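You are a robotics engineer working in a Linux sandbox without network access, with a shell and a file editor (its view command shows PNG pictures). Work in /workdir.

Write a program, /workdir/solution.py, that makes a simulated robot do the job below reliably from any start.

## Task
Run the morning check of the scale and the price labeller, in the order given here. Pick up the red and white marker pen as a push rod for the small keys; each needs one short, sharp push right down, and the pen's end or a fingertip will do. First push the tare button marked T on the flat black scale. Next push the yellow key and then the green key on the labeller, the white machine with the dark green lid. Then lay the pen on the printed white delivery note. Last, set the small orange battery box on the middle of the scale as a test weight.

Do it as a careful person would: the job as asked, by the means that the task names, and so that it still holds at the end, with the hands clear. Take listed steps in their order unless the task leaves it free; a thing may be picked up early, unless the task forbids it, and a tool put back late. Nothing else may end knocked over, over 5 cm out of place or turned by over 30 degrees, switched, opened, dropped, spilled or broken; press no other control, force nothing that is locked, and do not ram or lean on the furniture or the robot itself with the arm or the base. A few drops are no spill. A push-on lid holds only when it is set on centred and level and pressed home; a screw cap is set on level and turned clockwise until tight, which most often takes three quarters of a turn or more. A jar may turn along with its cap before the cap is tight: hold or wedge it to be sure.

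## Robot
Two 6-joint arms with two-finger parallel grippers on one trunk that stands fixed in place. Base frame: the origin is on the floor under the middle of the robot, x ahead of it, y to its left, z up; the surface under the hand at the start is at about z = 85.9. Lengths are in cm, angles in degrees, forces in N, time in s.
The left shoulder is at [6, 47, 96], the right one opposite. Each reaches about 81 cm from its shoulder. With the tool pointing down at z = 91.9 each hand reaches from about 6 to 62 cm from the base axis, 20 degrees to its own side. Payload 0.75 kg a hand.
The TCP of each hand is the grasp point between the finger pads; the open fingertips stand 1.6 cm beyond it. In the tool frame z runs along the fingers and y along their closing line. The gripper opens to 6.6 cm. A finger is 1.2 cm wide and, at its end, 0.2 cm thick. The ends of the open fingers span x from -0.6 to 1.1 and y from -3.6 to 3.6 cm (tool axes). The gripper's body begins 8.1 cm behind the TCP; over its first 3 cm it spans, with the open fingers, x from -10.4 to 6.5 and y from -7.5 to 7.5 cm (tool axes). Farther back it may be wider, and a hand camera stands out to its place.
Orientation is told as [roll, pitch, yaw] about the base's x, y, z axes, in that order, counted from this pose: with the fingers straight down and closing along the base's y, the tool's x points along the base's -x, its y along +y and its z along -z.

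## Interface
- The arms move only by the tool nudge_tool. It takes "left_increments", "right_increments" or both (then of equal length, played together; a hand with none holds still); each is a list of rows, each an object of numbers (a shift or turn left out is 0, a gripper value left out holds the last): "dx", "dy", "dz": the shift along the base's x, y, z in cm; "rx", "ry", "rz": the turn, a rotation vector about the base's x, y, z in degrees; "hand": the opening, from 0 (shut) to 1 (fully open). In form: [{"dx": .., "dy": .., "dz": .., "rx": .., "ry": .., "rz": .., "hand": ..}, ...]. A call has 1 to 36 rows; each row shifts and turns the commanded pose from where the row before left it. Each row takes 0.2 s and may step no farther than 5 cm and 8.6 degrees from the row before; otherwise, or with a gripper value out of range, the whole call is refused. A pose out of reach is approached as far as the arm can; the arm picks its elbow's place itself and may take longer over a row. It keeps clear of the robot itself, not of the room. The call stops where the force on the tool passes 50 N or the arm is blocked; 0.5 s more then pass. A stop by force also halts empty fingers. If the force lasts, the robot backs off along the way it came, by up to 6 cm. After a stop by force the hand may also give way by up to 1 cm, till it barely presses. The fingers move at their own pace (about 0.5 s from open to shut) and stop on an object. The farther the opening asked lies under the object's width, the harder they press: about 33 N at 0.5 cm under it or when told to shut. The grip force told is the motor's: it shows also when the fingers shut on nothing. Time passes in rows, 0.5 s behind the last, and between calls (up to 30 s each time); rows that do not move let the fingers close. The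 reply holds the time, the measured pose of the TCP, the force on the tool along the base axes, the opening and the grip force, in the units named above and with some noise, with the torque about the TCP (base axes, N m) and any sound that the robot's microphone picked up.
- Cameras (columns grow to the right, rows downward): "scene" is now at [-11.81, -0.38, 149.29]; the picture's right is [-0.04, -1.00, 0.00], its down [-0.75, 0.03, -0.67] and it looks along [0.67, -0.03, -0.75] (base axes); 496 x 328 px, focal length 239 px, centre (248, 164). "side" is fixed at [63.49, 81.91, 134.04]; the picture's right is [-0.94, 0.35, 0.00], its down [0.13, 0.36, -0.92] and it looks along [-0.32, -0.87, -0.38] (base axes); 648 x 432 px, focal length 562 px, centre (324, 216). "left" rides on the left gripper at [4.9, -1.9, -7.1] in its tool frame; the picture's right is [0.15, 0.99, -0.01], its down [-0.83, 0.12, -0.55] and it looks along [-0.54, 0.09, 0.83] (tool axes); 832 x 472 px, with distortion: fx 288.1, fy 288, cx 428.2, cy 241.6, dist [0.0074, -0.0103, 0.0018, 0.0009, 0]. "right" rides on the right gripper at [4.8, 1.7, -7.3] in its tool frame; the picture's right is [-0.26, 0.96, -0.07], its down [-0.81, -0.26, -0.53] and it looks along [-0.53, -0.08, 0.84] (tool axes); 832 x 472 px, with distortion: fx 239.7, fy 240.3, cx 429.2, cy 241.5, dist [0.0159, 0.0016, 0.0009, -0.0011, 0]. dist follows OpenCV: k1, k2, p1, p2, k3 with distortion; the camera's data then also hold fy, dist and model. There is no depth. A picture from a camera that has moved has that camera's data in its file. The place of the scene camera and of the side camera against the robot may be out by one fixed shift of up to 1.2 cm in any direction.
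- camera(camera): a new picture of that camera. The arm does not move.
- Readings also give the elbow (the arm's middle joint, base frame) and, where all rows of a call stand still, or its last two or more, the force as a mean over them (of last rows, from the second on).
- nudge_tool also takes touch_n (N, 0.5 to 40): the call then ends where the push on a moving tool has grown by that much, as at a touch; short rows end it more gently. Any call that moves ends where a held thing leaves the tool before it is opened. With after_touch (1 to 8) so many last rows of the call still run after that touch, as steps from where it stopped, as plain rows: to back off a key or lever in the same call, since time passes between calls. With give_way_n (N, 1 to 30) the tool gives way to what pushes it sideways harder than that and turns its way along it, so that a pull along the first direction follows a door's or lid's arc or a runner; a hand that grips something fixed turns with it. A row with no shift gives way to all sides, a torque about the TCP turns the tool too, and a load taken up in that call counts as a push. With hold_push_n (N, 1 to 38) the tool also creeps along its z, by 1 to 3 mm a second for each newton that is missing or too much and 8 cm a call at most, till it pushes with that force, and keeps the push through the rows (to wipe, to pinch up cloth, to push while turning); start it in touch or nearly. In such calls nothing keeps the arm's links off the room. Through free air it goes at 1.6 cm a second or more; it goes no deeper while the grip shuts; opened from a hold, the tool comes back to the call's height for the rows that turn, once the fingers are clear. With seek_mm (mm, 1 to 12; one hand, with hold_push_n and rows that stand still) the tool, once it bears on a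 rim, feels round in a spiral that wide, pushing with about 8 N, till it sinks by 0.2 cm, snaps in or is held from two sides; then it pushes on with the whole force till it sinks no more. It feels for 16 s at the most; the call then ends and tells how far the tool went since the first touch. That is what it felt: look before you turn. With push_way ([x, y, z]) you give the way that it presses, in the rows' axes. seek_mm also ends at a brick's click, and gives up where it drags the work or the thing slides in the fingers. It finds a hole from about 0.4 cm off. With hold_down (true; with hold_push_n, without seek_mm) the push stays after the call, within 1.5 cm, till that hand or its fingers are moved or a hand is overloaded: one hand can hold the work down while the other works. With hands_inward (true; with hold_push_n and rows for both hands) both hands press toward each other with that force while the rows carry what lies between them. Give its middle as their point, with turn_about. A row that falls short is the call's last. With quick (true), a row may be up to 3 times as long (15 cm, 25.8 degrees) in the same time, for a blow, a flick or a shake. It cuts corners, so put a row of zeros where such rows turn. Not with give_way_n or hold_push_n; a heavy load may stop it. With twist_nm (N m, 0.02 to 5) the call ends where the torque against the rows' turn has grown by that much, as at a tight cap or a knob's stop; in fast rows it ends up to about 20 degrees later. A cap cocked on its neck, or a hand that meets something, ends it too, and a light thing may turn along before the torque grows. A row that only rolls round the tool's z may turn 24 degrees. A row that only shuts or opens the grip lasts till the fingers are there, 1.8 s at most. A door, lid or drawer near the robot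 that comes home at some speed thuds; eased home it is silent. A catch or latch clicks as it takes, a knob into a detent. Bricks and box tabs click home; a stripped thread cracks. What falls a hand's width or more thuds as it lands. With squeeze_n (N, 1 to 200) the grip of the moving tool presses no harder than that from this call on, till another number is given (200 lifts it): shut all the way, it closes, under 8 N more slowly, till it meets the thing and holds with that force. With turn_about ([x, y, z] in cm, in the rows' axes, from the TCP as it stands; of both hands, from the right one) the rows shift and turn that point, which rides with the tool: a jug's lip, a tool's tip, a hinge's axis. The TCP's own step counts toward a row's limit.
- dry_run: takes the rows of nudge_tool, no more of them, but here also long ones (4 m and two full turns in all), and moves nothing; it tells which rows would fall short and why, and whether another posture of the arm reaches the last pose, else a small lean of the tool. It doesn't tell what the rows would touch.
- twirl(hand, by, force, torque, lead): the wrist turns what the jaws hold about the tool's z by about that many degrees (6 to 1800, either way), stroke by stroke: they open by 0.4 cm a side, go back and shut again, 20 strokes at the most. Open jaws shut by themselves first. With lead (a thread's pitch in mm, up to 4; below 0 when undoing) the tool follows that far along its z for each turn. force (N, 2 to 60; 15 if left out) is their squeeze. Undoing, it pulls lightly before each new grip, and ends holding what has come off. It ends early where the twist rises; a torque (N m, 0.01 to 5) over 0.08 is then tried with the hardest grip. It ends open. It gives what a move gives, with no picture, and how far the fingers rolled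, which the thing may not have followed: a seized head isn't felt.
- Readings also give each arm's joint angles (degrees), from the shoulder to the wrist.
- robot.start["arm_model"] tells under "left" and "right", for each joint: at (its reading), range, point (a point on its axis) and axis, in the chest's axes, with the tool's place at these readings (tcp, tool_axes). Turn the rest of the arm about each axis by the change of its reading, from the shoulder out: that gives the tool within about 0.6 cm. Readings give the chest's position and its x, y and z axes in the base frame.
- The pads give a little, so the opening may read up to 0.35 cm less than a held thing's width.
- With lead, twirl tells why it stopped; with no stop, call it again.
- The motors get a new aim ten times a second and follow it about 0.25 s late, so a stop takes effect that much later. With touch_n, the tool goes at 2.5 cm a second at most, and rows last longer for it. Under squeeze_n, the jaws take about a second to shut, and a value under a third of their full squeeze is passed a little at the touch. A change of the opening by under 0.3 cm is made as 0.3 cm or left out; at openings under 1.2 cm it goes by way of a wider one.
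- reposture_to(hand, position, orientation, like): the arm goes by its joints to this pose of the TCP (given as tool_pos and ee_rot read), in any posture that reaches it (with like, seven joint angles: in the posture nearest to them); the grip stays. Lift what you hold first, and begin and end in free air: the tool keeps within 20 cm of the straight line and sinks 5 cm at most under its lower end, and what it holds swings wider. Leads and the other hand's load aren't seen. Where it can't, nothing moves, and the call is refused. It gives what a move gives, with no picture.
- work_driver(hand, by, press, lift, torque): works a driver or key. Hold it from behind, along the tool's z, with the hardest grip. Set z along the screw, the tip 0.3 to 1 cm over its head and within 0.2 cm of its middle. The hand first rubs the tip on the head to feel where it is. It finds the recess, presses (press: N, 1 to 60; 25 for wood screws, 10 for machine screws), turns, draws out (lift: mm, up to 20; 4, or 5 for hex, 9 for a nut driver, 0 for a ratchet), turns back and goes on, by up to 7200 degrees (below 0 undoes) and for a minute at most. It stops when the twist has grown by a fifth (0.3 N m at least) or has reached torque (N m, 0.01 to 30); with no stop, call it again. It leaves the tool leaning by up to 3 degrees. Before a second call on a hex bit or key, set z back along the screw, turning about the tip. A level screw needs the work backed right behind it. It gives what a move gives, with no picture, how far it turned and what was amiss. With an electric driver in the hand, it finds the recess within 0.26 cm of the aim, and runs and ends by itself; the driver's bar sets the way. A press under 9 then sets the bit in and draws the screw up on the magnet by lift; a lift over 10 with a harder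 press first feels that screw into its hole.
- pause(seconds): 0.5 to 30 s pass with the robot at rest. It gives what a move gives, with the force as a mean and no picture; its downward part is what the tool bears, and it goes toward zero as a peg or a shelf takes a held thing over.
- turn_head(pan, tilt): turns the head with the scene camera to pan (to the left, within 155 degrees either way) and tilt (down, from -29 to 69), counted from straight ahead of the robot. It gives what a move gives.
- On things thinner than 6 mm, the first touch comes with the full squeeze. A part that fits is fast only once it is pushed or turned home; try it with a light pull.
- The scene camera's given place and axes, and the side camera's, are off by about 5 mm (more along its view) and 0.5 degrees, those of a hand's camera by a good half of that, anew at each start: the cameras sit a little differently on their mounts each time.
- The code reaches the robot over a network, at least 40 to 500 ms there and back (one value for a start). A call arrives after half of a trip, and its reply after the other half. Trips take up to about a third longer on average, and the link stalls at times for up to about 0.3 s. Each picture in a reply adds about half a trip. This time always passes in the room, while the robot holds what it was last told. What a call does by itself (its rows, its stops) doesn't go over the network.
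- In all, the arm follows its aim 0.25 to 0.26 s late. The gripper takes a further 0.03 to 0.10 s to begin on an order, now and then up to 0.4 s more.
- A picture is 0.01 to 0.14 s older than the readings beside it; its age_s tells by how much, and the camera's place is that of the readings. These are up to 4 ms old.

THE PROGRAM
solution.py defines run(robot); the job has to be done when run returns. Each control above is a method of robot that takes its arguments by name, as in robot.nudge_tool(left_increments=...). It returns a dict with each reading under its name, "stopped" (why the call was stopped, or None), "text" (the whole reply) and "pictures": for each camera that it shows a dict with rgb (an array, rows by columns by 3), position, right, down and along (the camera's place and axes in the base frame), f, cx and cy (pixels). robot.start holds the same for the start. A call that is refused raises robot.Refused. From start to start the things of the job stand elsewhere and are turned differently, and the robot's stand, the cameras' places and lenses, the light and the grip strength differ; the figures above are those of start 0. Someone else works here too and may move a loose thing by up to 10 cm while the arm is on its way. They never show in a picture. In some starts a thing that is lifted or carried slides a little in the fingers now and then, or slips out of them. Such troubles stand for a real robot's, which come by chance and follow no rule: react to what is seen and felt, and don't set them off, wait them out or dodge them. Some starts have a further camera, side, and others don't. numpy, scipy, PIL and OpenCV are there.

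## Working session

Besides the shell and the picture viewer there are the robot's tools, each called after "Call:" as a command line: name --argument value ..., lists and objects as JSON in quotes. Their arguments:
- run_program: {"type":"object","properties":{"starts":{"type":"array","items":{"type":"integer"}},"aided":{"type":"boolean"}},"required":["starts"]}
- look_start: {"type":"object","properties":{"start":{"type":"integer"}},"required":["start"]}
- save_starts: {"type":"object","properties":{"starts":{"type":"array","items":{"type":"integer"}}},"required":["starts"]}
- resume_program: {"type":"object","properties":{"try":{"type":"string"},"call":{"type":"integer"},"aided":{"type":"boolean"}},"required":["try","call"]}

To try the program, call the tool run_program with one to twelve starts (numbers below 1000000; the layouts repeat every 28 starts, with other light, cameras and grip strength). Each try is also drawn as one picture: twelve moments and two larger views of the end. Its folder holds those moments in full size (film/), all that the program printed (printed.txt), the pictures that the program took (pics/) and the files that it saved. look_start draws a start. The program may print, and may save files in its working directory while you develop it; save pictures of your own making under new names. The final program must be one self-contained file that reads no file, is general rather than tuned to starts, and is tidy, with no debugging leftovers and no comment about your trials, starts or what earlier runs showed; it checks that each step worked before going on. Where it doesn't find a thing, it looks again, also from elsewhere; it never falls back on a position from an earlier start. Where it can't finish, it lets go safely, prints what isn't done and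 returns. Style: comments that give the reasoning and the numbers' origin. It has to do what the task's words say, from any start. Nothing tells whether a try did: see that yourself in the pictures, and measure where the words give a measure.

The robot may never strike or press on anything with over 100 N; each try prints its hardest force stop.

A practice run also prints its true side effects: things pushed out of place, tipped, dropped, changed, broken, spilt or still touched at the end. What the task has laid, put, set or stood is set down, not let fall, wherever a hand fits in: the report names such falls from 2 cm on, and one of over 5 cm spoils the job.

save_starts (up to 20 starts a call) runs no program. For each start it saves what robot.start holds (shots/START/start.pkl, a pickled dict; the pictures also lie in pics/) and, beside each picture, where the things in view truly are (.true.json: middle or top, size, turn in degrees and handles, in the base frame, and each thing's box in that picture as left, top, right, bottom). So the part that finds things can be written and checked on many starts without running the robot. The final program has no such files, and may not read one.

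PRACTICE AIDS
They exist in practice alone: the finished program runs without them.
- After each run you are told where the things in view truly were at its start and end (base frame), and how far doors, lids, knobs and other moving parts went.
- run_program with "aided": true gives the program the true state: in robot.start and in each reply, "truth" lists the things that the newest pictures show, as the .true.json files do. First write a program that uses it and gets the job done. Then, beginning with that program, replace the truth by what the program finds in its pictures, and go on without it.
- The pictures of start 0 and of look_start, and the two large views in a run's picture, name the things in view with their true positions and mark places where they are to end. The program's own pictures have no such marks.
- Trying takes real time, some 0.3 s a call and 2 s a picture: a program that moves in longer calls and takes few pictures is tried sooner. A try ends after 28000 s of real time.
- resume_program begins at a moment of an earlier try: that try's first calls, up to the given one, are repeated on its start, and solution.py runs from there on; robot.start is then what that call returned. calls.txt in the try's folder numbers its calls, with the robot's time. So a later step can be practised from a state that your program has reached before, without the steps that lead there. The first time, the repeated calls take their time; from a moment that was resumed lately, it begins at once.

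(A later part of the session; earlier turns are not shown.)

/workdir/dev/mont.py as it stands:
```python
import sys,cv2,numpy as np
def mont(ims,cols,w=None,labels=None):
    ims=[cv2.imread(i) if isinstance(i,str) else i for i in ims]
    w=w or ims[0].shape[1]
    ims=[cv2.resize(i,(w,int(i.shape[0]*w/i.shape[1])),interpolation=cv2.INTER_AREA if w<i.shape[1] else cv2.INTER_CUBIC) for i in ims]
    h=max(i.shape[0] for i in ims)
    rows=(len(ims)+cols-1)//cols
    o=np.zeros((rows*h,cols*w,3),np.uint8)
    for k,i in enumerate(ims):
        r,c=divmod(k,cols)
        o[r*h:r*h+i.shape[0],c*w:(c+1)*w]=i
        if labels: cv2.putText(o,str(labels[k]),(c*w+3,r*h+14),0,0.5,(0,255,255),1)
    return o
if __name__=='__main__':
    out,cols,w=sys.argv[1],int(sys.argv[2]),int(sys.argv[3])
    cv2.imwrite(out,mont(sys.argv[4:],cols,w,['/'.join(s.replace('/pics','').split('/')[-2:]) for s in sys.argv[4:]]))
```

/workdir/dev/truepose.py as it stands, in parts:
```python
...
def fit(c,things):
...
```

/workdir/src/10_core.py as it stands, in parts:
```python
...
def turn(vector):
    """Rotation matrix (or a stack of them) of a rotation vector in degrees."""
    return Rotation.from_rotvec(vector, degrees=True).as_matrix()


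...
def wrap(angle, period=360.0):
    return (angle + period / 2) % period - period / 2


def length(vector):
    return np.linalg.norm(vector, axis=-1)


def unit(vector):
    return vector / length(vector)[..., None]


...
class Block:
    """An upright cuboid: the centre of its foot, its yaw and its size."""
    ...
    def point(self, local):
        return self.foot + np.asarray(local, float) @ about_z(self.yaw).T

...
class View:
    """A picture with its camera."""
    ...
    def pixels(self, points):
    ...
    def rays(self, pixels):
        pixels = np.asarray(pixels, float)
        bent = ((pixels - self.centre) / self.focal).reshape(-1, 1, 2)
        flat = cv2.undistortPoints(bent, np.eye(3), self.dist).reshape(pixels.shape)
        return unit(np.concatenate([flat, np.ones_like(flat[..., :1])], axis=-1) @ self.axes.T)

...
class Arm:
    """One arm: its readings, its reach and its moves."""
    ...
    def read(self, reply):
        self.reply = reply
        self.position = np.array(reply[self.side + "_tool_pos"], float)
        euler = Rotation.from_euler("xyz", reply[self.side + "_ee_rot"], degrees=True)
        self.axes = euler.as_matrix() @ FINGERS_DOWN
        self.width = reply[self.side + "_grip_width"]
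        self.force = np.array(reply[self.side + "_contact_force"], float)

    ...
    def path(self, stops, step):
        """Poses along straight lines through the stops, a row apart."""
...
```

Call:
run_program --starts '[1,3,6,7,9,11,14,15,19,22,24,26]' --aided true

```text
start 1: the program ran to its end; ended at 8 s after 4 calls; force stops 0; side effects: none; picture: runs/007_start1/film.png
truly, at the start (base frame, cm): marker pen middle [43.7, 31.7, 87.0], turned 28.0 degrees; kitchen scale tare button middle [51.0, -30.2, 88.0], slid to -0.0 (shut 0.0, open 0.2); clear key middle [64.8, -23.9, 96.3], slid to -0.0 (shut 0.0, open 0.2); print key middle [65.4, -18.4, 96.3], slid to -0.0 (shut 0.0, open 0.2); delivery note middle [49.0, 13.1, 86.1], turned 3.0 degrees; battery box middle [55.3, -5.1, 88.1], turned 135.0 degrees; kitchen scale pan top [45.0, -20.0, 87.9], turned 3.0 degrees; kitchen scale middle [45.0, -21.8, 87.0], turned 3.0 degrees
truly, at the end (base frame, cm): marker pen middle [43.7, 31.7, 87.0], turned 28.0 degrees; kitchen scale tare button middle [51.0, -30.2, 88.0], slid to -0.0 (shut 0.0, open 0.2); clear key middle [64.8, -23.9, 96.3], slid to -0.0 (shut 0.0, open 0.2); print key middle [65.4, -18.4, 96.3], slid to -0.0 (shut 0.0, open 0.2); delivery note middle [49.0, 13.1, 86.1], turned 3.0 degrees; battery box middle [55.3, -5.1, 88.1], turned 135.0 degrees; kitchen scale pan top [45.0, -20.0, 87.9], turned 3.0 degrees; kitchen scale middle [45.0, -21.8, 87.0], turned 3.0 degrees; right bench drawer middle [42.7, -41.0, 74.2], slid to 0.0 (shut 0.0, open 33.0)
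truly, parts that move: kitchen scale tare button slides from 0 (shut) to 2 (open) mm: -0 at the start, -0 to -0 on the way, -0 at the end; clear key slides from 0 (shut) to 2 (open) mm: -0 at the start, -0 to -0 on the way, -0 at the end; print key slides from 0 (shut) to 2 (open) mm: -0 at the start, -0 to -0 on the way, -0 at the end; right bench drawer slides from 0 (shut) to 330 (open) mm: 0 at the start, 0 to 0 on the way, 0 at the end

start 3: the program ran to its end; ended at 8 s after 4 calls; force stops 0; side effects: none; picture: runs/007_start3/film.png
truly, at the start (base frame, cm): marker pen middle [36.8, 25.6, 87.3], turned 66.0 degrees; kitchen scale tare button middle [44.2, -21.3, 88.3], slid to -0.0 (shut 0.0, open 0.2); clear key middle [59.7, -10.5, 96.5], slid to -0.0 (shut 0.0, open 0.2); print key middle [59.5, -5.0, 96.5], slid to -0.0 (shut 0.0, open 0.2); delivery note middle [53.5, 36.2, 86.4], turned -77.0 degrees; battery box middle [26.8, 12.0, 88.3], turned 87.0 degrees; kitchen scale pan top [40.7, -10.1, 88.1], turned -10.0 degrees; kitchen scale middle [40.3, -11.9, 87.2], turned -10.0 degrees; boxed bulb middle [68.5, 24.1, 92.1], turned -43.0 degrees; price labeller middle [64.7, -13.8, 97.1], turned -88.0 degrees; labeller roll lid middle [68.3, -7.7, 96.9], turned to -0.0 degrees (shut 0.0, open 105.0); right bench drawer middle [40.5, -30.8, 74.4], slid to 0.0 (shut 0.0, open 33.0)
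truly, at the end (base frame, cm): marker pen middle [36.8, 25.6, 87.3], turned 66.0 degrees; kitchen scale tare button middle [44.2, -21.3, 88.3], slid to -0.0 (shut 0.0, open 0.2); clear key middle [59.7, -10.5, 96.5], slid to -0.0 (shut 0.0, open 0.2); print key middle [59.5, -5.0, 96.5], slid to -0.0 (shut 0.0, open 0.2); delivery note middle [53.5, 36.2, 86.4], turned -77.0 degrees; battery box middle [26.8, 12.0, 88.3], turned 87.0 degrees; kitchen scale pan top [40.7, -10.1, 88.1], turned -10.0 degrees; bathroom cleaner bottle middle [48.9, 66.1, 89.8], turned -177.0 degrees; grey tote middle [54.1, 66.3, 91.8], turned -87.0 degrees; left bench drawer middle [37.7, 45.2, 74.4], slid to 0.0 (shut 0.0, open 33.0); bathroom cleaner cap middle [59.7, 56.5, 89.8], turned -177.0 degrees; bathroom cleaner bottle middle [59.2, 66.6, 89.8], turned -177.0 degrees; right bench drawer middle [40.5, -30.8, 74.4], slid to 0.0 (shut 0.0, open 33.0)
truly, parts that move: kitchen scale tare button slides from 0 (shut) to 2 (open) mm: -0 at the start, -0 to -0 on the way, -0 at the end; clear key slides from 0 (shut) to 2 (open) mm: -0 at the start, -0 to -0 on the way, -0 at the end; print key slides from 0 (shut) to 2 (open) mm: -0 at the start, -0 to -0 on the way, -0 at the end; labeller roll lid turns from 0 (shut) to 105 (open) degrees: -0 at the start, -0 to -0 on the way, -0 at the end; right bench drawer slides from 0 (shut) to 330 (open) mm: 0 at the start, 0 to 0 on the way, 0 at the end; left bench drawer slides from 0 (shut) to 330 (open) mm: 0 at the start, 0 to 0 on the way, 0 at the end

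start 6: the program ran to its end; ended at 8 s after 4 calls; force stops 0; side effects: none; picture: runs/007_start6/film.png
truly, at the start (base frame, cm): marker pen middle [37.0, 21.9, 86.4], turned -100.0 degrees; kitchen scale tare button middle [46.6, -21.2, 87.4], slid to -0.0 (shut 0.0, open 0.2); clear key middle [63.8, -9.9, 95.6], slid to -0.0 (shut 0.0, open 0.2); print key middle [64.0, -4.4, 95.6], slid to -0.0 (shut 0.0, open 0.2); delivery note middle [52.6, 36.6, 85.5], turned 82.0 degrees; battery box middle [41.9, 17.6, 87.5], turned -99.0 degrees; kitchen scale pan top [43.9, -9.8, 87.3], turned -14.0 degrees; kitchen scale middle [43.4, -11.5, 86.4], turned -14.0 degrees; right bench drawer middle [43.1, -28.6, 73.5], slid to 0.0 (shut 0.0, open 33.0)
truly, at the end (base frame, cm): marker pen middle [37.0, 21.9, 86.4], turned -100.0 degrees; kitchen scale tare button middle [46.6, -21.2, 87.4], slid to -0.0 (shut 0.0, open 0.2); clear key middle [63.8, -9.9, 95.6], slid to -0.0 (shut 0.0, open 0.2); print key middle [64.0, -4.4, 95.6], slid to -0.0 (shut 0.0, open 0.2); delivery note middle [52.6, 36.6, 85.5], turned 82.0 degrees; battery box middle [41.9, 17.6, 87.5], turned -99.0 degrees; kitchen scale pan top [43.9, -9.8, 87.3], turned -14.0 degrees
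truly, parts that move: kitchen scale tare button slides from 0 (shut) to 2 (open) mm: -0 at the start, -0 to -0 on the way, -0 at the end; clear key slides from 0 (shut) to 2 (open) mm: -0 at the start, -0 to -0 on the way, -0 at the end; print key slides from 0 (shut) to 2 (open) mm: -0 at the start, -0 to -0 on the way, -0 at the end; right bench drawer slides from 0 (shut) to 330 (open) mm: 0 at the start, 0 to 0 on the way, 0 at the end

start 7: the program ran to its end; ended at 6 s after 4 calls; force stops 0; side effects: none; picture: runs/007_start7/film.png
truly, at the start (base frame, cm): marker pen middle [56.3, 21.7, 87.4], turned -120.0 degrees; kitchen scale tare button middle [56.3, -26.2, 88.4], slid to -0.0 (shut 0.0, open 0.2); clear key middle [69.4, -20.6, 96.7], slid to -0.0 (shut 0.0, open 0.2); print key middle [69.9, -15.1, 96.7], slid to -0.0 (shut 0.0, open 0.2); delivery note middle [69.6, 18.3, 86.5], turned -92.0 degrees; battery box middle [45.1, 7.4, 88.5], turned -172.0 degrees; kitchen scale pan top [49.3, -16.8, 88.3], turned 9.0 degrees; kitchen scale middle [49.5, -18.6, 87.4], turned 9.0 degrees
truly, at the end (base frame, cm): marker pen middle [56.3, 21.7, 87.4], turned -120.0 degrees; clear key middle [69.4, -20.6, 96.7], slid to -0.0 (shut 0.0, open 0.2); print key middle [69.9, -15.1, 96.7], slid to -0.0 (shut 0.0, open 0.2); delivery note middle [69.6, 18.3, 86.5], turned -92.0 degrees; battery box middle [45.1, 7.4, 88.5], turned -172.0 degrees; kitchen scale pan top [49.3, -16.8, 88.3], turned 9.0 degrees; kitchen scale middle [49.5, -18.6, 87.4], turned 9.0 degrees
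truly, parts that move: kitchen scale tare button slides from 0 (shut) to 2 (open) mm: -0 at the start, -0 to -0 on the way, -0 at the end; clear key slides from 0 (shut) to 2 (open) mm: -0 at the start, -0 to -0 on the way, -0 at the end; print key slides from 0 (shut) to 2 (open) mm: -0 at the start, -0 to -0 on the way, -0 at the end; right bench drawer slides from 0 (shut) to 330 (open) mm: 0 at the start, 0 to 0 on the way, 0 at the end

start 9: the program ran to its end; ended at 9 s after 4 calls; force stops 0; side effects: none; picture: runs/007_start9/film.png
truly, at the start (base frame, cm): marker pen middle [34.7, 31.0, 86.6], turned 180.0 degrees; kitchen scale tare button middle [47.5, -19.9, 87.6], slid to -0.0 (shut 0.0, open 0.2); clear key middle [61.6, -8.1, 95.9], slid to -0.0 (shut 0.0, open 0.2); print key middle [61.5, -2.6, 95.9], slid to -0.0 (shut 0.0, open 0.2); delivery note middle [52.4, 29.5, 85.7], turned 1.0 degrees; battery box middle [30.6, 20.8, 87.7], turned -123.0 degrees; kitchen scale pan top [43.4, -8.9, 87.5], turned -8.0 degrees; kitchen scale middle [43.2, -10.7, 86.6], turned -8.0 degrees; price labeller middle [66.6, -11.4, 96.4], turned -88.0 degrees; labeller roll lid middle [70.2, -5.3, 96.3], turned to -0.0 degrees (shut 0.0, open 105.0)
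truly, at the end (base frame, cm): marker pen middle [34.7, 31.0, 86.6], turned 180.0 degrees; kitchen scale tare button middle [47.5, -19.9, 87.6], slid to -0.0 (shut 0.0, open 0.2); clear key middle [61.6, -8.1, 95.9], slid to -0.0 (shut 0.0, open 0.2); print key middle [61.5, -2.6, 95.9], slid to -0.0 (shut 0.0, open 0.2); delivery note middle [52.4, 29.5, 85.7], turned 1.0 degrees; battery box middle [30.6, 20.8, 87.7], turned -123.0 degrees; kitchen scale pan top [43.4, -8.9, 87.5], turned -8.0 degrees; bathroom cleaner bottle middle [53.8, 70.3, 89.2], turned -172.0 degrees; left bench drawer middle [40.1, 47.9, 73.8], slid to 0.0 (shut 0.0, open 33.0)
truly, parts that move: kitchen scale tare button slides from 0 (shut) to 2 (open) mm: -0 at the start, -0 to -0 on the way, -0 at the end; clear key slides from 0 (shut) to 2 (open) mm: -0 at the start, -0 to -0 on the way, -0 at the end; print key slides from 0 (shut) to 2 (open) mm: -0 at the start, -0 to -0 on the way, -0 at the end; labeller roll lid turns from 0 (shut) to 105 (open) degrees: -0 at the start, -0 to -0 on the way, -0 at the end; left bench drawer slides from 0 (shut) to 330 (open) mm: 0 at the start, 0 to 0 on the way, 0 at the end

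start 11: the program ran to its end; ended at 7 s after 4 calls; force stops 0; side effects: none; picture: runs/007_start11/film.png
truly, at the start (base frame, cm): marker pen middle [43.6, 25.9, 86.9], turned -60.0 degrees; kitchen scale tare button middle [51.6, -29.1, 87.9], slid to -0.0 (shut 0.0, open 0.2); clear key middle [64.4, -21.0, 96.1], slid to -0.0 (shut 0.0, open 0.2); print key middle [65.0, -15.5, 96.1], slid to -0.0 (shut 0.0, open 0.2); delivery note middle [60.0, 20.3, 86.0], turned -103.0 degrees; battery box middle [57.8, 2.2, 88.0], turned -159.0 degrees; kitchen scale pan top [45.7, -18.9, 87.8], turned 2.0 degrees; kitchen scale middle [45.8, -20.7, 86.9], turned 2.0 degrees; price labeller middle [68.9, -25.0, 96.7], turned -96.0 degrees; right bench drawer middle [42.6, -38.4, 74.0], slid to 0.0 (shut 0.0, open 33.0)
truly, at the end (base frame, cm): marker pen middle [43.6, 25.9, 86.9], turned -60.0 degrees; clear key middle [64.4, -21.0, 96.1], slid to -0.0 (shut 0.0, open 0.2); print key middle [65.0, -15.5, 96.1], slid to -0.0 (shut 0.0, open 0.2); delivery note middle [60.0, 20.3, 86.0], turned -103.0 degrees; battery box middle [57.8, 2.2, 88.0], turned -159.0 degrees; kitchen scale pan top [45.7, -18.9, 87.8], turned 2.0 degrees; kitchen scale middle [45.8, -20.7, 86.9], turned 2.0 degrees; right bench drawer middle [42.6, -38.4, 74.0], slid to 0.0 (shut 0.0, open 33.0)
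truly, parts that move: kitchen scale tare button slides from 0 (shut) to 2 (open) mm: -0 at the start, -0 to -0 on the way, -0 at the end; clear key slides from 0 (shut) to 2 (open) mm: -0 at the start, -0 to -0 on the way, -0 at the end; print key slides from 0 (shut) to 2 (open) mm: -0 at the start, -0 to -0 on the way, -0 at the end; right bench drawer slides from 0 (shut) to 330 (open) mm: 0 at the start, 0 to 0 on the way, 0 at the end

start 14: the program ran to its end; ended at 7 s after 4 calls; force stops 0; side effects: none; picture: runs/007_start14/film.png
truly, at the start (base frame, cm): marker pen middle [29.8, 28.1, 85.9], turned 65.0 degrees; kitchen scale tare button middle [50.3, -17.7, 86.9], slid to -0.0 (shut 0.0, open 0.2); clear key middle [62.7, -8.6, 95.2], slid to -0.0 (shut 0.0, open 0.2); print key middle [62.8, -3.1, 95.2], slid to -0.0 (shut 0.0, open 0.2); delivery note middle [56.1, 40.4, 85.0], turned -164.0 degrees; battery box middle [44.5, 13.3, 87.0], turned -169.0 degrees; kitchen scale pan top [43.7, -7.9, 86.8], turned 6.0 degrees; kitchen scale middle [43.9, -9.7, 85.9], turned 6.0 degrees; right bench drawer middle [42.6, -27.9, 73.1], slid to 0.0 (shut 0.0, open 33.0)
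truly, at the end (base frame, cm): marker pen middle [29.8, 28.1, 85.9], turned 65.0 degrees; kitchen scale tare button middle [50.3, -17.7, 86.9], slid to -0.0 (shut 0.0, open 0.2); clear key middle [62.7, -8.6, 95.2], slid to -0.0 (shut 0.0, open 0.2); print key middle [62.8, -3.1, 95.2], slid to -0.0 (shut 0.0, open 0.2); delivery note middle [56.1, 40.4, 85.0], turned -164.0 degrees; battery box middle [44.5, 13.3, 87.0], turned -169.0 degrees; kitchen scale pan top [43.7, -7.9, 86.8], turned 6.0 degrees
truly, parts that move: kitchen scale tare button slides from 0 (shut) to 2 (open) mm: -0 at the start, -0 to -0 on the way, -0 at the end; clear key slides from 0 (shut) to 2 (open) mm: -0 at the start, -0 to -0 on the way, -0 at the end; print key slides from 0 (shut) to 2 (open) mm: -0 at the start, -0 to -0 on the way, -0 at the end; right bench drawer slides from 0 (shut) to 330 (open) mm: 0 at the start, 0 to 0 on the way, 0 at the end

start 15: the program ran to its end; ended at 8 s after 4 calls; force stops 0; side effects: none; picture: runs/007_start15/film.png
truly, at the start (base frame, cm): marker pen middle [44.9, 29.2, 87.3], turned -73.0 degrees; kitchen scale tare button middle [49.0, -19.5, 88.3], slid to -0.0 (shut 0.0, open 0.2); clear key middle [62.4, -11.0, 96.6], slid to -0.0 (shut 0.0, open 0.2); print key middle [63.0, -5.6, 96.6], slid to -0.0 (shut 0.0, open 0.2); delivery note middle [60.0, 23.1, 86.4], turned -115.0 degrees; battery box middle [49.1, 8.3, 88.4], turned 11.0 degrees; kitchen scale pan top [43.7, -8.9, 88.2], turned -1.0 degrees; kitchen scale middle [43.7, -10.7, 87.3], turned -1.0 degrees; price labeller middle [66.8, -15.1, 97.1], turned -97.0 degrees; right bench drawer middle [40.3, -28.1, 74.4], slid to 0.0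 (shut 0.0, open 33.0)
truly, at the end (base frame, cm): marker pen middle [44.9, 29.2, 87.3], turned -73.0 degrees; clear key middle [62.4, -11.0, 96.6], slid to -0.0 (shut 0.0, open 0.2); print key middle [63.0, -5.6, 96.6], slid to -0.0 (shut 0.0, open 0.2); delivery note middle [60.0, 23.1, 86.4], turned -115.0 degrees; battery box middle [49.1, 8.3, 88.4], turned 11.0 degrees; kitchen scale pan top [43.7, -8.9, 88.2], turned -1.0 degrees
truly, parts that move: kitchen scale tare button slides from 0 (shut) to 2 (open) mm: -0 at the start, -0 to -0 on the way, -0 at the end; clear key slides from 0 (shut) to 2 (open) mm: -0 at the start, -0 to -0 on the way, -0 at the end; print key slides from 0 (shut) to 2 (open) mm: -0 at the start, -0 to -0 on the way, -0 at the end; right bench drawer slides from 0 (shut) to 330 (open) mm: 0 at the start, 0 to 0 on the way, 0 at the end

start 19: the program ran to its end; ended at 8 s after 4 calls; force stops 0; side effects: none; picture: runs/007_start19/film.png
truly, at the start (base frame, cm): marker pen middle [39.8, 23.8, 87.3], turned 7.0 degrees; kitchen scale tare button middle [51.0, -17.0, 88.3], slid to -0.0 (shut 0.0, open 0.2); clear key middle [63.3, -7.8, 96.6], slid to -0.0 (shut 0.0, open 0.2); print key middle [62.8, -2.3, 96.6], slid to -0.0 (shut 0.0, open 0.2); delivery note middle [55.2, 25.5, 86.4], turned 99.0 degrees; battery box middle [55.4, 9.0, 88.4], turned -152.0 degrees; kitchen scale pan top [42.1, -9.3, 88.2], turned 21.0 degrees; kitchen scale middle [42.8, -11.0, 87.3], turned 21.0 degrees
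truly, at the end (base frame, cm): marker pen middle [39.8, 23.8, 87.3], turned 7.0 degrees; kitchen scale tare button middle [51.0, -17.0, 88.3], slid to -0.0 (shut 0.0, open 0.2); clear key middle [63.3, -7.8, 96.6], slid to -0.0 (shut 0.0, open 0.2); print key middle [62.8, -2.3, 96.6], slid to -0.0 (shut 0.0, open 0.2); delivery note middle [55.2, 25.5, 86.4], turned 99.0 degrees; battery box middle [55.4, 9.0, 88.4], turned -152.0 degrees; kitchen scale pan top [42.1, -9.3, 88.2], turned 21.0 degrees; bathroom cleaner bottle middle [52.9, 65.3, 89.9], turned -138.0 degrees; left bench drawer middle [38.1, 46.5, 74.5], slid to 0.0 (shut 0.0, open 33.0); grey tote middle [56.8, 68.8, 91.9], turned -48.0 degrees; bathroom cleaner cap middle [59.7, 57.7, 89.9], turned -138.0 degrees
truly, parts that move: kitchen scale tare button slides from 0 (shut) to 2 (open) mm: -0 at the start, -0 to -0 on the way, -0 at the end; clear key slides from 0 (shut) to 2 (open) mm: -0 at the start, -0 to -0 on the way, -0 at the end; print key slides from 0 (shut) to 2 (open) mm: -0 at the start, -0 to -0 on the way, -0 at the end; left bench drawer slides from 0 (shut) to 330 (open) mm: 0 at the start, 0 to 0 on the way, 0 at the end

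start 22: the program ran to its end; ended at 8 s after 4 calls; force stops 0; side effects: none; picture: runs/007_start22/film.png
truly, at the start (base frame, cm): marker pen middle [37.2, 11.8, 86.2], turned -107.0 degrees; kitchen scale tare button middle [48.6, -33.6, 87.2], slid to -0.0 (shut 0.0, open 0.2); clear key middle [64.0, -23.9, 95.5], slid to -0.0 (shut 0.0, open 0.2); print key middle [64.6, -18.4, 95.5], slid to -0.0 (shut 0.0, open 0.2); delivery note middle [62.1, 21.9, 85.3], turned -15.0 degrees; battery box middle [59.7, -7.1, 87.3], turned 137.0 degrees; kitchen scale pan top [45.3, -22.3, 87.1], turned -12.0 degrees; kitchen scale middle [44.9, -24.1, 86.2], turned -12.0 degrees
truly, at the end (base frame, cm): marker pen middle [37.2, 11.8, 86.2], turned -107.0 degrees; kitchen scale tare button middle [48.6, -33.6, 87.2], slid to -0.0 (shut 0.0, open 0.2); clear key middle [64.0, -23.9, 95.5], slid to -0.0 (shut 0.0, open 0.2); print key middle [64.6, -18.4, 95.5], slid to -0.0 (shut 0.0, open 0.2); delivery note middle [62.1, 21.9, 85.3], turned -15.0 degrees; battery box middle [59.7, -7.1, 87.3], turned 137.0 degrees; kitchen scale pan top [45.3, -22.3, 87.1], turned -12.0 degrees; kitchen scale middle [44.9, -24.1, 86.2], turned -12.0 degrees; right bench drawer middle [42.2, -41.2, 73.4], slid to 0.0 (shut 0.0, open 33.0)
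truly, parts that move: kitchen scale tare button slides from 0 (shut) to 2 (open) mm: -0 at the start, -0 to -0 on the way, -0 at the end; clear key slides from 0 (shut) to 2 (open) mm: -0 at the start, -0 to -0 on the way, -0 at the end; print key slides from 0 (shut) to 2 (open) mm: -0 at the start, -0 to -0 on the way, -0 at the end; right bench drawer slides from 0 (shut) to 330 (open) mm: 0 at the start, 0 to 0 on the way, 0 at the end

start 24: the program ran to its end; ended at 7 s after 4 calls; force stops 0; side effects: none; picture: runs/007_start24/film.png
truly, at the start (base frame, cm): marker pen middle [34.3, 44.6, 87.0], turned -176.0 degrees; kitchen scale tare button middle [44.5, -17.5, 88.0], slid to -0.0 (shut 0.0, open 0.2); clear key middle [58.8, -7.6, 96.2], slid to -0.0 (shut 0.0, open 0.2); print key middle [58.6, -2.1, 96.2], slid to -0.0 (shut 0.0, open 0.2); delivery note middle [51.1, 26.2, 86.1], turned 112.0 degrees; battery box middle [28.2, 6.6, 88.1], turned 30.0 degrees; kitchen scale pan top [39.4, -7.0, 87.9], turned -2.0 degrees; kitchen scale middle [39.3, -8.8, 87.0], turned -2.0 degrees; price labeller middle [63.8, -10.9, 96.8], turned -88.0 degrees; labeller roll lid middle [67.4, -4.7, 96.7], turned to -0.0 degrees (shut 0.0, open 105.0); boxed bulb middle [67.7, 25.9, 91.8], turned -127.0 degrees; right bench drawer middle [39.7, -27.9, 74.1], slid to 0.0 (shut 0.0, open 33.0)
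truly, at the end (base frame, cm): marker pen middle [34.3, 44.6, 87.0], turned -176.0 degrees; kitchen scale tare button middle [44.5, -17.5, 88.0], slid to -0.0 (shut 0.0, open 0.2); clear key middle [58.8, -7.6, 96.2], slid to -0.0 (shut 0.0, open 0.2); print key middle [58.6, -2.1, 96.2], slid to -0.0 (shut 0.0, open 0.2); delivery note middle [51.1, 26.2, 86.1], turned 112.0 degrees; battery box middle [28.2, 6.6, 88.1], turned 30.0 degrees; kitchen scale pan top [39.4, -7.0, 87.9], turned -2.0 degrees; left bench drawer middle [36.6, 48.0, 74.1], slid to 0.0 (shut 0.0, open 33.0); bathroom cleaner bottle middle [57.4, 71.8, 89.5], turned -178.0 degrees
truly, parts that move: kitchen scale tare button slides from 0 (shut) to 2 (open) mm: -0 at the start, -0 to -0 on the way, -0 at the end; clear key slides from 0 (shut) to 2 (open) mm: -0 at the start, -0 to -0 on the way, -0 at the end; print key slides from 0 (shut) to 2 (open) mm: -0 at the start, -0 to -0 on the way, -0 at the end; labeller roll lid turns from 0 (shut) to 105 (open) degrees: -0 at the start, -0 to -0 on the way, -0 at the end; right bench drawer slides from 0 (shut) to 330 (open) mm: 0 at the start, 0 to 0 on the way, 0 at the end; left bench drawer slides from 0 (shut) to 330 (open) mm: 0 at the start, 0 to 0 on the way, 0 at the end

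start 26: the program ran to its end; ended at 7 s after 4 calls; force stops 0; side effects: none; picture: runs/007_start26/film.png
truly, at the start (base frame, cm): marker pen middle [29.9, 25.8, 86.9], turned 62.0 degrees; kitchen scale tare button middle [49.8, -12.8, 87.9], slid to -0.0 (shut 0.0, open 0.2); clear key middle [61.9, -3.3, 96.1], slid to -0.0 (shut 0.0, open 0.2); print key middle [61.6, 2.2, 96.1], slid to -0.0 (shut 0.0, open 0.2); delivery note middle [54.6, 34.1, 86.0], turned -101.0 degrees; battery box middle [48.4, 16.4, 88.0], turned -156.0 degrees; kitchen scale pan top [42.9, -3.3, 87.8], turned 8.0 degrees; kitchen scale middle [43.2, -5.1, 86.9], turned 8.0 degrees; boxed bulb middle [70.9, 30.5, 91.7], turned -64.0 degrees; right bench drawer middle [43.0, -23.8, 74.0], slid to 0.0 (shut 0.0, open 33.0); price labeller middle [66.9, -6.5, 96.7], turned -87.0 degrees
truly, at the end (base frame, cm): marker pen middle [29.9, 25.8, 86.9], turned 62.0 degrees; kitchen scale tare button middle [49.8, -12.8, 87.9], slid to -0.0 (shut 0.0, open 0.2); clear key middle [61.9, -3.3, 96.1], slid to -0.0 (shut 0.0, open 0.2); print key middle [61.6, 2.2, 96.1], slid to -0.0 (shut 0.0, open 0.2); delivery note middle [54.6, 34.1, 86.0], turned -101.0 degrees; battery box middle [48.4, 16.4, 88.0], turned -156.0 degrees; kitchen scale pan top [42.9, -3.3, 87.8], turned 8.0 degrees; left bench drawer middle [39.0, 52.1, 74.0], slid to 0.0 (shut 0.0, open 33.0)
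truly, parts that move: kitchen scale tare button slides from 0 (shut) to 2 (open) mm: -0 at the start, -0 to -0 on the way, -0 at the end; clear key slides from 0 (shut) to 2 (open) mm: -0 at the start, -0 to -0 on the way, -0 at the end; print key slides from 0 (shut) to 2 (open) mm: -0 at the start, -0 to -0 on the way, -0 at the end; right bench drawer slides from 0 (shut) to 330 (open) mm: 0 at the start, 0 to 0 on the way, 0 at the end; left bench drawer slides from 0 (shut) to 330 (open) mm: 0 at the start, 0 to 0 on the way, 0 at the end
```

```bash
cd /workdir; cat > dev/common.py <<'E'
import glob,pickle,json,sys,os,re
sys.path.insert(0,'/workdir/dev')
from mont import mont
for _f in sorted(glob.glob('/workdir/src/*.py')): exec(compile(open(_f).read(),_f,'exec'))
np.set_printoptions(precision=2,suppress=True,linewidth=200)
def load(f):
    r=pickle.load(open(f,'rb'));r['pic']['rgb']=cv2.imdecode(r['pic']['png'],1);return r
def start(s):
    d=pickle.load(open(f'/workdir/shots/{s}/start.pkl','rb'));T={}
    for f in glob.glob(f'/workdir/shots/{s}/pics/*.true.json'):
        for t in json.load(open(f))['things']: T[t['name']]=t
    return d,T
class FakeRobot:
    def __init__(s,d): s.start=d
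E
python3 - <<'E'
exec(open('/workdir/dev/common.py').read())
ims=[];L=[]
X,Y=np.meshgrid(np.arange(90,14,-.3),np.arange(75,-55,-.3),indexing='ij')
for f in sorted(glob.glob('runs/007*/v001.pkl')):
    v=View(load(f)['pic']);p=v.pixels(np.stack([X,Y,X*0+86],-1)).astype(np.float32)
    ims.append(cv2.remap(v.rgb,p,None,cv2.INTER_LINEAR)[:,:,::-1].copy());L.append(f[9:-9])
cv2.imwrite('dev/m1.png',mont(ims,4,None,L))
E
```

```text
(no output)
```

View /workdir/dev/m1.png

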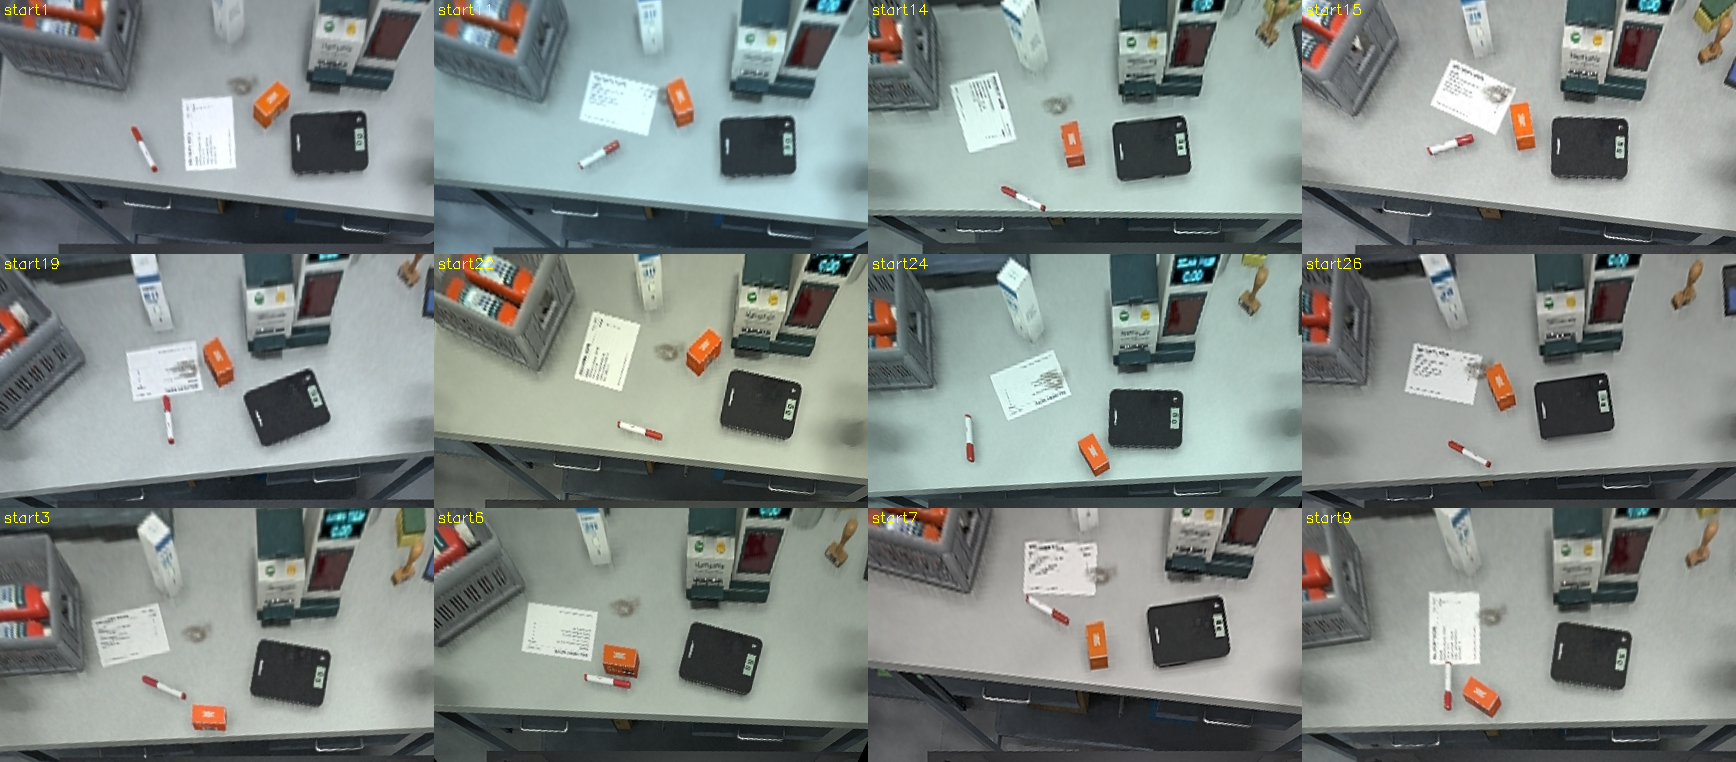

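```bash
cd /workdir; cat > src/20_colour.py <<'E'

# ---------------------------------------------------------------- colours

class Colours:
    """A picture's colours, freed of the camera's cast and exposure by the pale grey bench,
    which is the commonest light surface in every view."""

    def __init__(self, view):
        rgb = cv2.GaussianBlur(view.rgb.astype(np.float32), (0, 0), 0.6)
        sample = rgb[::4, ::4].reshape(-1, 3)
        sample = sample[np.ptp(sample, axis=1) < 0.35 * sample.max(axis=1) + 1]
        level = sample.mean(axis=1)
        rgb /= np.median(sample[level >= 0.7 * np.percentile(level, 90)], axis=0) + 1
        hue, self.saturation, self.value = cv2.split(cv2.cvtColor(rgb, cv2.COLOR_RGB2HSV))
        self.hue = wrap(hue - 90) + 90      # red lies around 0, without a seam
        self.grey = rgb.min(axis=2)         # 1 on the bench, more on paper, little on colours
        self.rgb = rgb

E
python3 - <<'E'
exec(open('/workdir/dev/common.py').read())
S={k:[] for k in('cap','boxtop','boxall','Y','G')}
tips={0:[],1:[]}
for s in sorted(int(x) for x in os.listdir('shots')):
    d,T=start(s)
    for cam in d['pictures']:
        v=View(d['pictures'][cam]);c=Colours(v)
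        for t in json.load(open(f'shots/{s}/pics/000_{cam}.true.json'))['things']:
            k={'marker pen':'cap','battery box':'boxall','clear key':'Y','print key':'G'}.get(t['name'])
            if not k or 'box' not in t or cam=='side': continue
            b=np.maximum(t['box'],0);sl=np.s_[b[1]:b[3]+1,b[0]:b[2]+1]
            m=(c.saturation[sl]>.45)&(c.value[sl]>.35)
            if m.sum()<8: continue
            S[k].append([cam=='scene',*np.percentile(c.hue[sl][m],[10,50,90]),*np.percentile(c.saturation[sl][m],[50]),*np.percentile(c.value[sl][m],[10,50])])
        if cam in('left','right'):
            A=Arm(FakeRobot(d),cam)
            for i,sg in enumerate((-1,1)):
                P=lambda q:v.pixels(A.position+A.axes@np.array(q))
                p=P([.8,sg*3.35,1.6]);di=unit(unit(p-P([.8+.2,sg*(3.35+.5),.6]))+unit(p-P([-.2,sg*3.35,1.5])))
                up=cv2.resize(c.value,None,fx=2,fy=2)
                yy,xx=np.mgrid[:up.shape[0],:up.shape[1]];q=np.stack([xx,yy],-1)/2-.25
                w=length(q-p)<24;m=(up<.55)&w
                if not m.any(): continue
                qq=q[m];e=qq[np.argmax(qq@di)]
                if length(e-p)<20 and m.sum()<.5*w.sum():
                    tips[i].append((A.axes.T@(v.position-A.position),A.axes.T@v.rays(e),cam))
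for k,a in S.items():
    if a:
        a=np.array(a)
        for sc in(1,0):
            b=a[a[:,0]==sc,1:];print(k,sc,len(b),'min',b.min(0),'med',np.median(b,0),'max',b.max(0))
for i in tips:
  for cam in('left','right'):
    q=np.array([o+r*(1.6-o[2])/r[2] for o,r,c in tips[i] if c==cam]);print(i,cam,len(q),np.median(q,0),q.std(0))
E
```

```text
cap 1 36 min [-8.62 -8.01 -7.1   0.48  0.41  0.48] med [0.49 1.86 2.9  0.58 0.62 0.81] max [ 7.08 15.07 16.99  0.64  0.97  1.13]
cap 0 60 min [-8.48 -7.78 -7.    0.5   0.37  0.46] med [1.05 1.98 2.79 0.64 0.57 0.75] max [ 7.43 19.78 21.27  0.83  0.9   1.4 ]
boxall 1 36 min [ 7.94 10.53 13.89  0.62  0.54  0.72] med [15.54 18.04 20.41  0.72  0.82  1.31] max [21.14 23.37 24.53  0.79  1.05  1.6 ]
boxall 0 64 min [ 9.48 11.87 13.52  0.59  0.43  0.55] med [16.02 18.66 19.45  0.77  0.78  1.23] max [22.01 24.9  27.74  0.9   1.4   1.61]Traceback (most recent call last):
  File "<stdin>", line 31, in <module>
    return umr_minimum(a, axis, None, out, keepdims, initial, where)
ValueError: zero-size array to reduction operation minimum which has no identity
```

```bash
cd /workdir; cat > dev/t1.py <<'E'
exec(open('/workdir/dev/common.py').read())
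S={k:[] for k in('cap','boxall','Y','G')}
tips={0:[],1:[]};H={}
def col(v,c,T,s,sc):
    for n,k in(('clear key','Y'),('print key','G')):
        p=v.pixels(T[n]['handles'][0]).round().astype(int);r=6 if sc else 25
        sl=np.s_[max(p[1]-r,0):p[1]+r,max(p[0]-r,0):p[0]+r]
        h=c.hue[sl];m=(c.saturation[sl]>.35)&(c.value[sl]>.4)&((h>30)&(h<70) if k=='Y' else (h>100)&(h<170))
        if m.sum()>3: S[k].append([sc,m.sum(),*np.percentile(h[m],[10,50,90]),*np.percentile(c.saturation[sl][m],[50]),*np.percentile(c.value[sl][m],[10,50])])
for f in sorted(glob.glob('runs/007*/v001.pkl')):
    r=load(f);v=View(r['pic']);col(v,Colours(v),r['truth'],0,1)
for s in sorted(int(x) for x in os.listdir('shots')):
    d,T=start(s)
    for cam in ('left','right'):
        v=View(d['pictures'][cam]);c=Colours(v)
        if cam=='right': col(v,c,T,s,0)
        A=Arm(FakeRobot(d),cam)
        for i,sg in enumerate((-1,1)):
            P=lambda q:v.pixels(A.position+A.axes@np.array(q))
            p=P([.8,sg*3.35,1.6]);di=unit(unit(p-P([.8+.2,sg*(3.35+.5),.6]))+unit(p-P([-.2,sg*3.35,1.5])))
            up=cv2.resize(c.value,None,fx=2,fy=2)
            yy,xx=np.mgrid[:up.shape[0],:up.shape[1]];q=np.stack([xx,yy],-1)/2-.25
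            w=length(q-p)<24;m=(up<.55)&w
            if not m.any(): continue
            qq=q[m];e=qq[np.argmax(qq@di)]
            if length(e-p)<20 and m.sum()<.5*w.sum():
                tips[i].append((A.axes.T@(v.position-A.position),A.axes.T@v.rays(e),cam,s))
for k,a in S.items():
    if a:
        a=np.array(a)
        for sc in(1,0):
            b=a[a[:,0]==sc,1:];print(k,sc,len(b),'min',b.min(0),'med',np.median(b,0),'max',b.max(0))
for i in tips:
  for cam in('left','right'):
    q=np.array([o+r*(1.6-o[2])/r[2] for o,r,c,s in tips[i] if c==cam]);print(i,cam,len(q),np.median(q,0),q.std(0))
E
python3 dev/t1.py
python3 - <<'E'
exec(open('/workdir/dev/common.py').read())
ims=[]
for s,side in((2,'right'),(5,'right'),(0,'left')):
    d,T=start(s);v=View(d['pictures']['side']);A=Arm(FakeRobot(d),side)
    Z,X=np.meshgrid(np.arange(-22,4,.05),np.arange(-12,10,.05),indexing='ij')
    im=cv2.remap(v.rgb,v.pixels(A.position+np.stack([X,X*0,Z],-1)@A.axes.T).astype(np.float32),None,cv2.INTER_CUBIC)[:,:,::-1].copy()
    im=(255*(im/255.)**.6).astype(np.uint8);im[::40,::4]=(0,255,255);im[::4,::40]=(0,255,255);cv2.circle(im,(240,440),4,(0,0,255));ims.append(im)
d,T=start(15);v=View(d['pictures']['scene']);A=Arm(FakeRobot(d),'left')
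im=cv2.remap(v.rgb,v.pixels(A.position+np.stack([X*0,X,Z],-1)@A.axes.T).astype(np.float32),None,cv2.INTER_CUBIC)[:,:,::-1].copy()
im=(255*(im/255.)**.6).astype(np.uint8);im[::40,::4]=(0,255,255);im[::4,::40]=(0,255,255);cv2.circle(im,(240,440),4,(0,0,255));ims.append(im)
cv2.imwrite('/workdir/dev/m1.png',mont(ims,4))
E
```

```text
Y 1 12 min [10.   38.39 39.82 40.56  0.42  0.91  0.97] med [13.5  42.29 43.25 43.94  0.5   1.04  1.09] max [25.   46.03 47.41 48.19  0.55  1.21  1.24]
Y 0 36 min [65.   37.15 39.23 40.65  0.58  0.84  1.  ] med [108.    42.5   44.1   45.32   0.68   0.98   1.13] max [248.    46.33  47.91  49.8    0.79   1.15   1.3 ]Traceback (most recent call last):
  File "/workdir/dev/t1.py", line 32, in <module>
    b=a[a[:,0]==sc,1:];print(k,sc,len(b),'min',b.min(0),'med',np.median(b,0),'max',b.max(0))
                                               ~~~~~^^^
    return umr_minimum(a, axis, None, out, keepdims, initial, where)
ValueError: zero-size array to reduction operation minimum which has no identity
```

View /workdir/dev/m1.png

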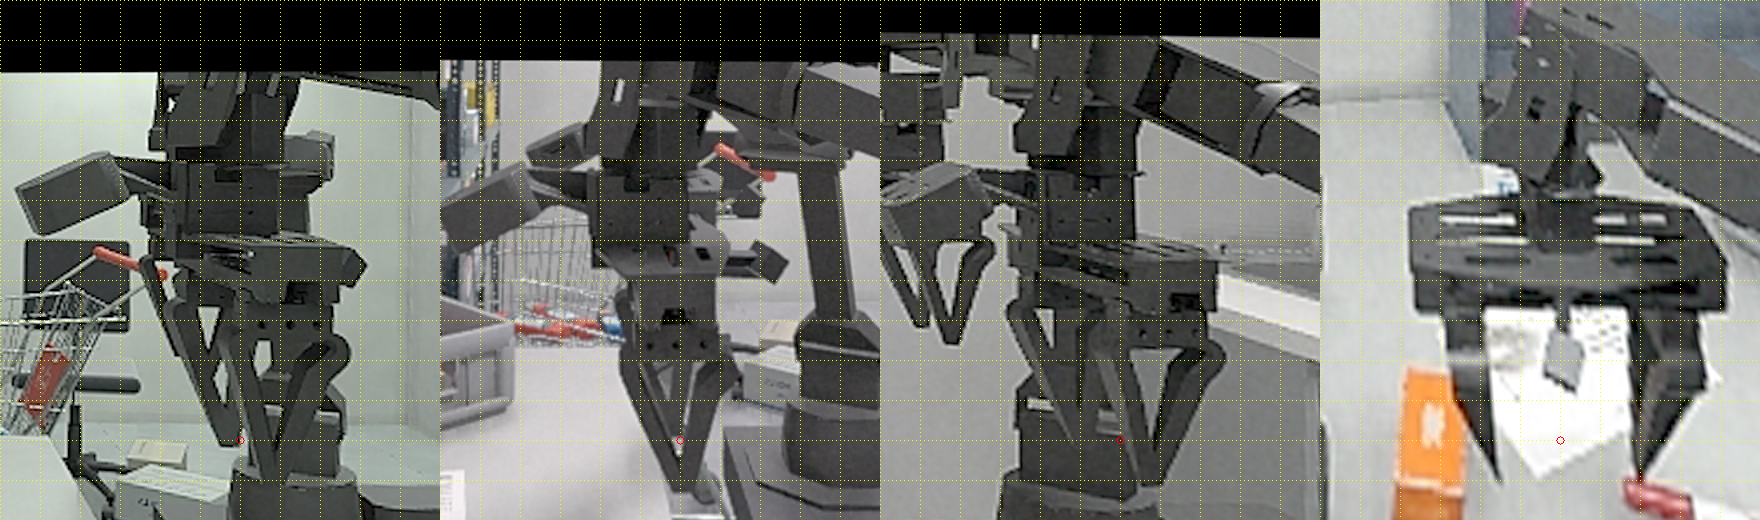

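```bash
cd /workdir; sed -i 's/c.saturation\[sl\]>.35/c.saturation[sl]>(.2 if sc else .35)/' dev/t1.py; python3 dev/t1.py | tail -6
```

```text
G 1 6 min [  4.   113.91 123.07 126.56   0.21   0.57   0.61] med [  8.5  125.18 128.96 132.27   0.25   0.61   0.64] max [ 11.   139.9  140.34 141.96   0.3    0.74   0.76]
G 0 36 min [ 18.   121.62 126.95 128.85   0.38   0.5    0.6 ] med [ 37.5  133.44 136.45 137.94   0.47   0.59   0.67] max [147.   141.   141.63 143.56   0.57   0.7    0.77]
0 left 23 [ 0.73 -3.31  1.6 ] [0.19 0.2  0.  ]
0 right 19 [ 0.87 -3.38  1.6 ] [0.16 0.18 0.  ]
1 left 20 [0.82 3.2  1.6 ] [0.25 0.29 0.  ]
1 right 5 [0.95 3.17 1.6 ] [0.11 0.22 0.  ]
```

```bash
cd /workdir; python3 - <<'E'
exec(open('/workdir/dev/common.py').read())
import truepose
ims=[]
for s,n,z,hw in((3,'kitchen scale',.9,12),(5,'kitchen scale',.9,12),(1,'marker pen',0,8)):
    d,T=start(s);c=d['pictures']['side'];v=View(c)
    x,_,e=truepose.fit(c,json.load(open(f'shots/{s}/pics/000_side.true.json'))['things'])
    v.axes=turn(np.degrees(x[:3]))@v.axes;v.position=v.position+x[3:]
    B=Block(T[n]['centre'],T[n]['yaw'],[1,1,1]);st=hw/300
    Y,X=np.meshgrid(np.arange(hw,-hw,-st),np.arange(-hw,hw,st),indexing='ij')
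    im=cv2.remap(v.rgb,v.pixels(B.point(np.stack([X,Y,X*0+z],-1))).astype(np.float32),None,cv2.INTER_CUBIC)[:,:,::-1].copy()
    k=int(round(2/st));im=(255*(im/255.)**.7).astype(np.uint8);im[::k,::5]=(0,255,255);im[::5,::k]=(0,255,255);cv2.circle(im,(300,300),4,(255,0,0));ims.append(im)
cv2.imwrite('/workdir/dev/m1.png',mont(ims,3))
E
```

```text
(no output)
```

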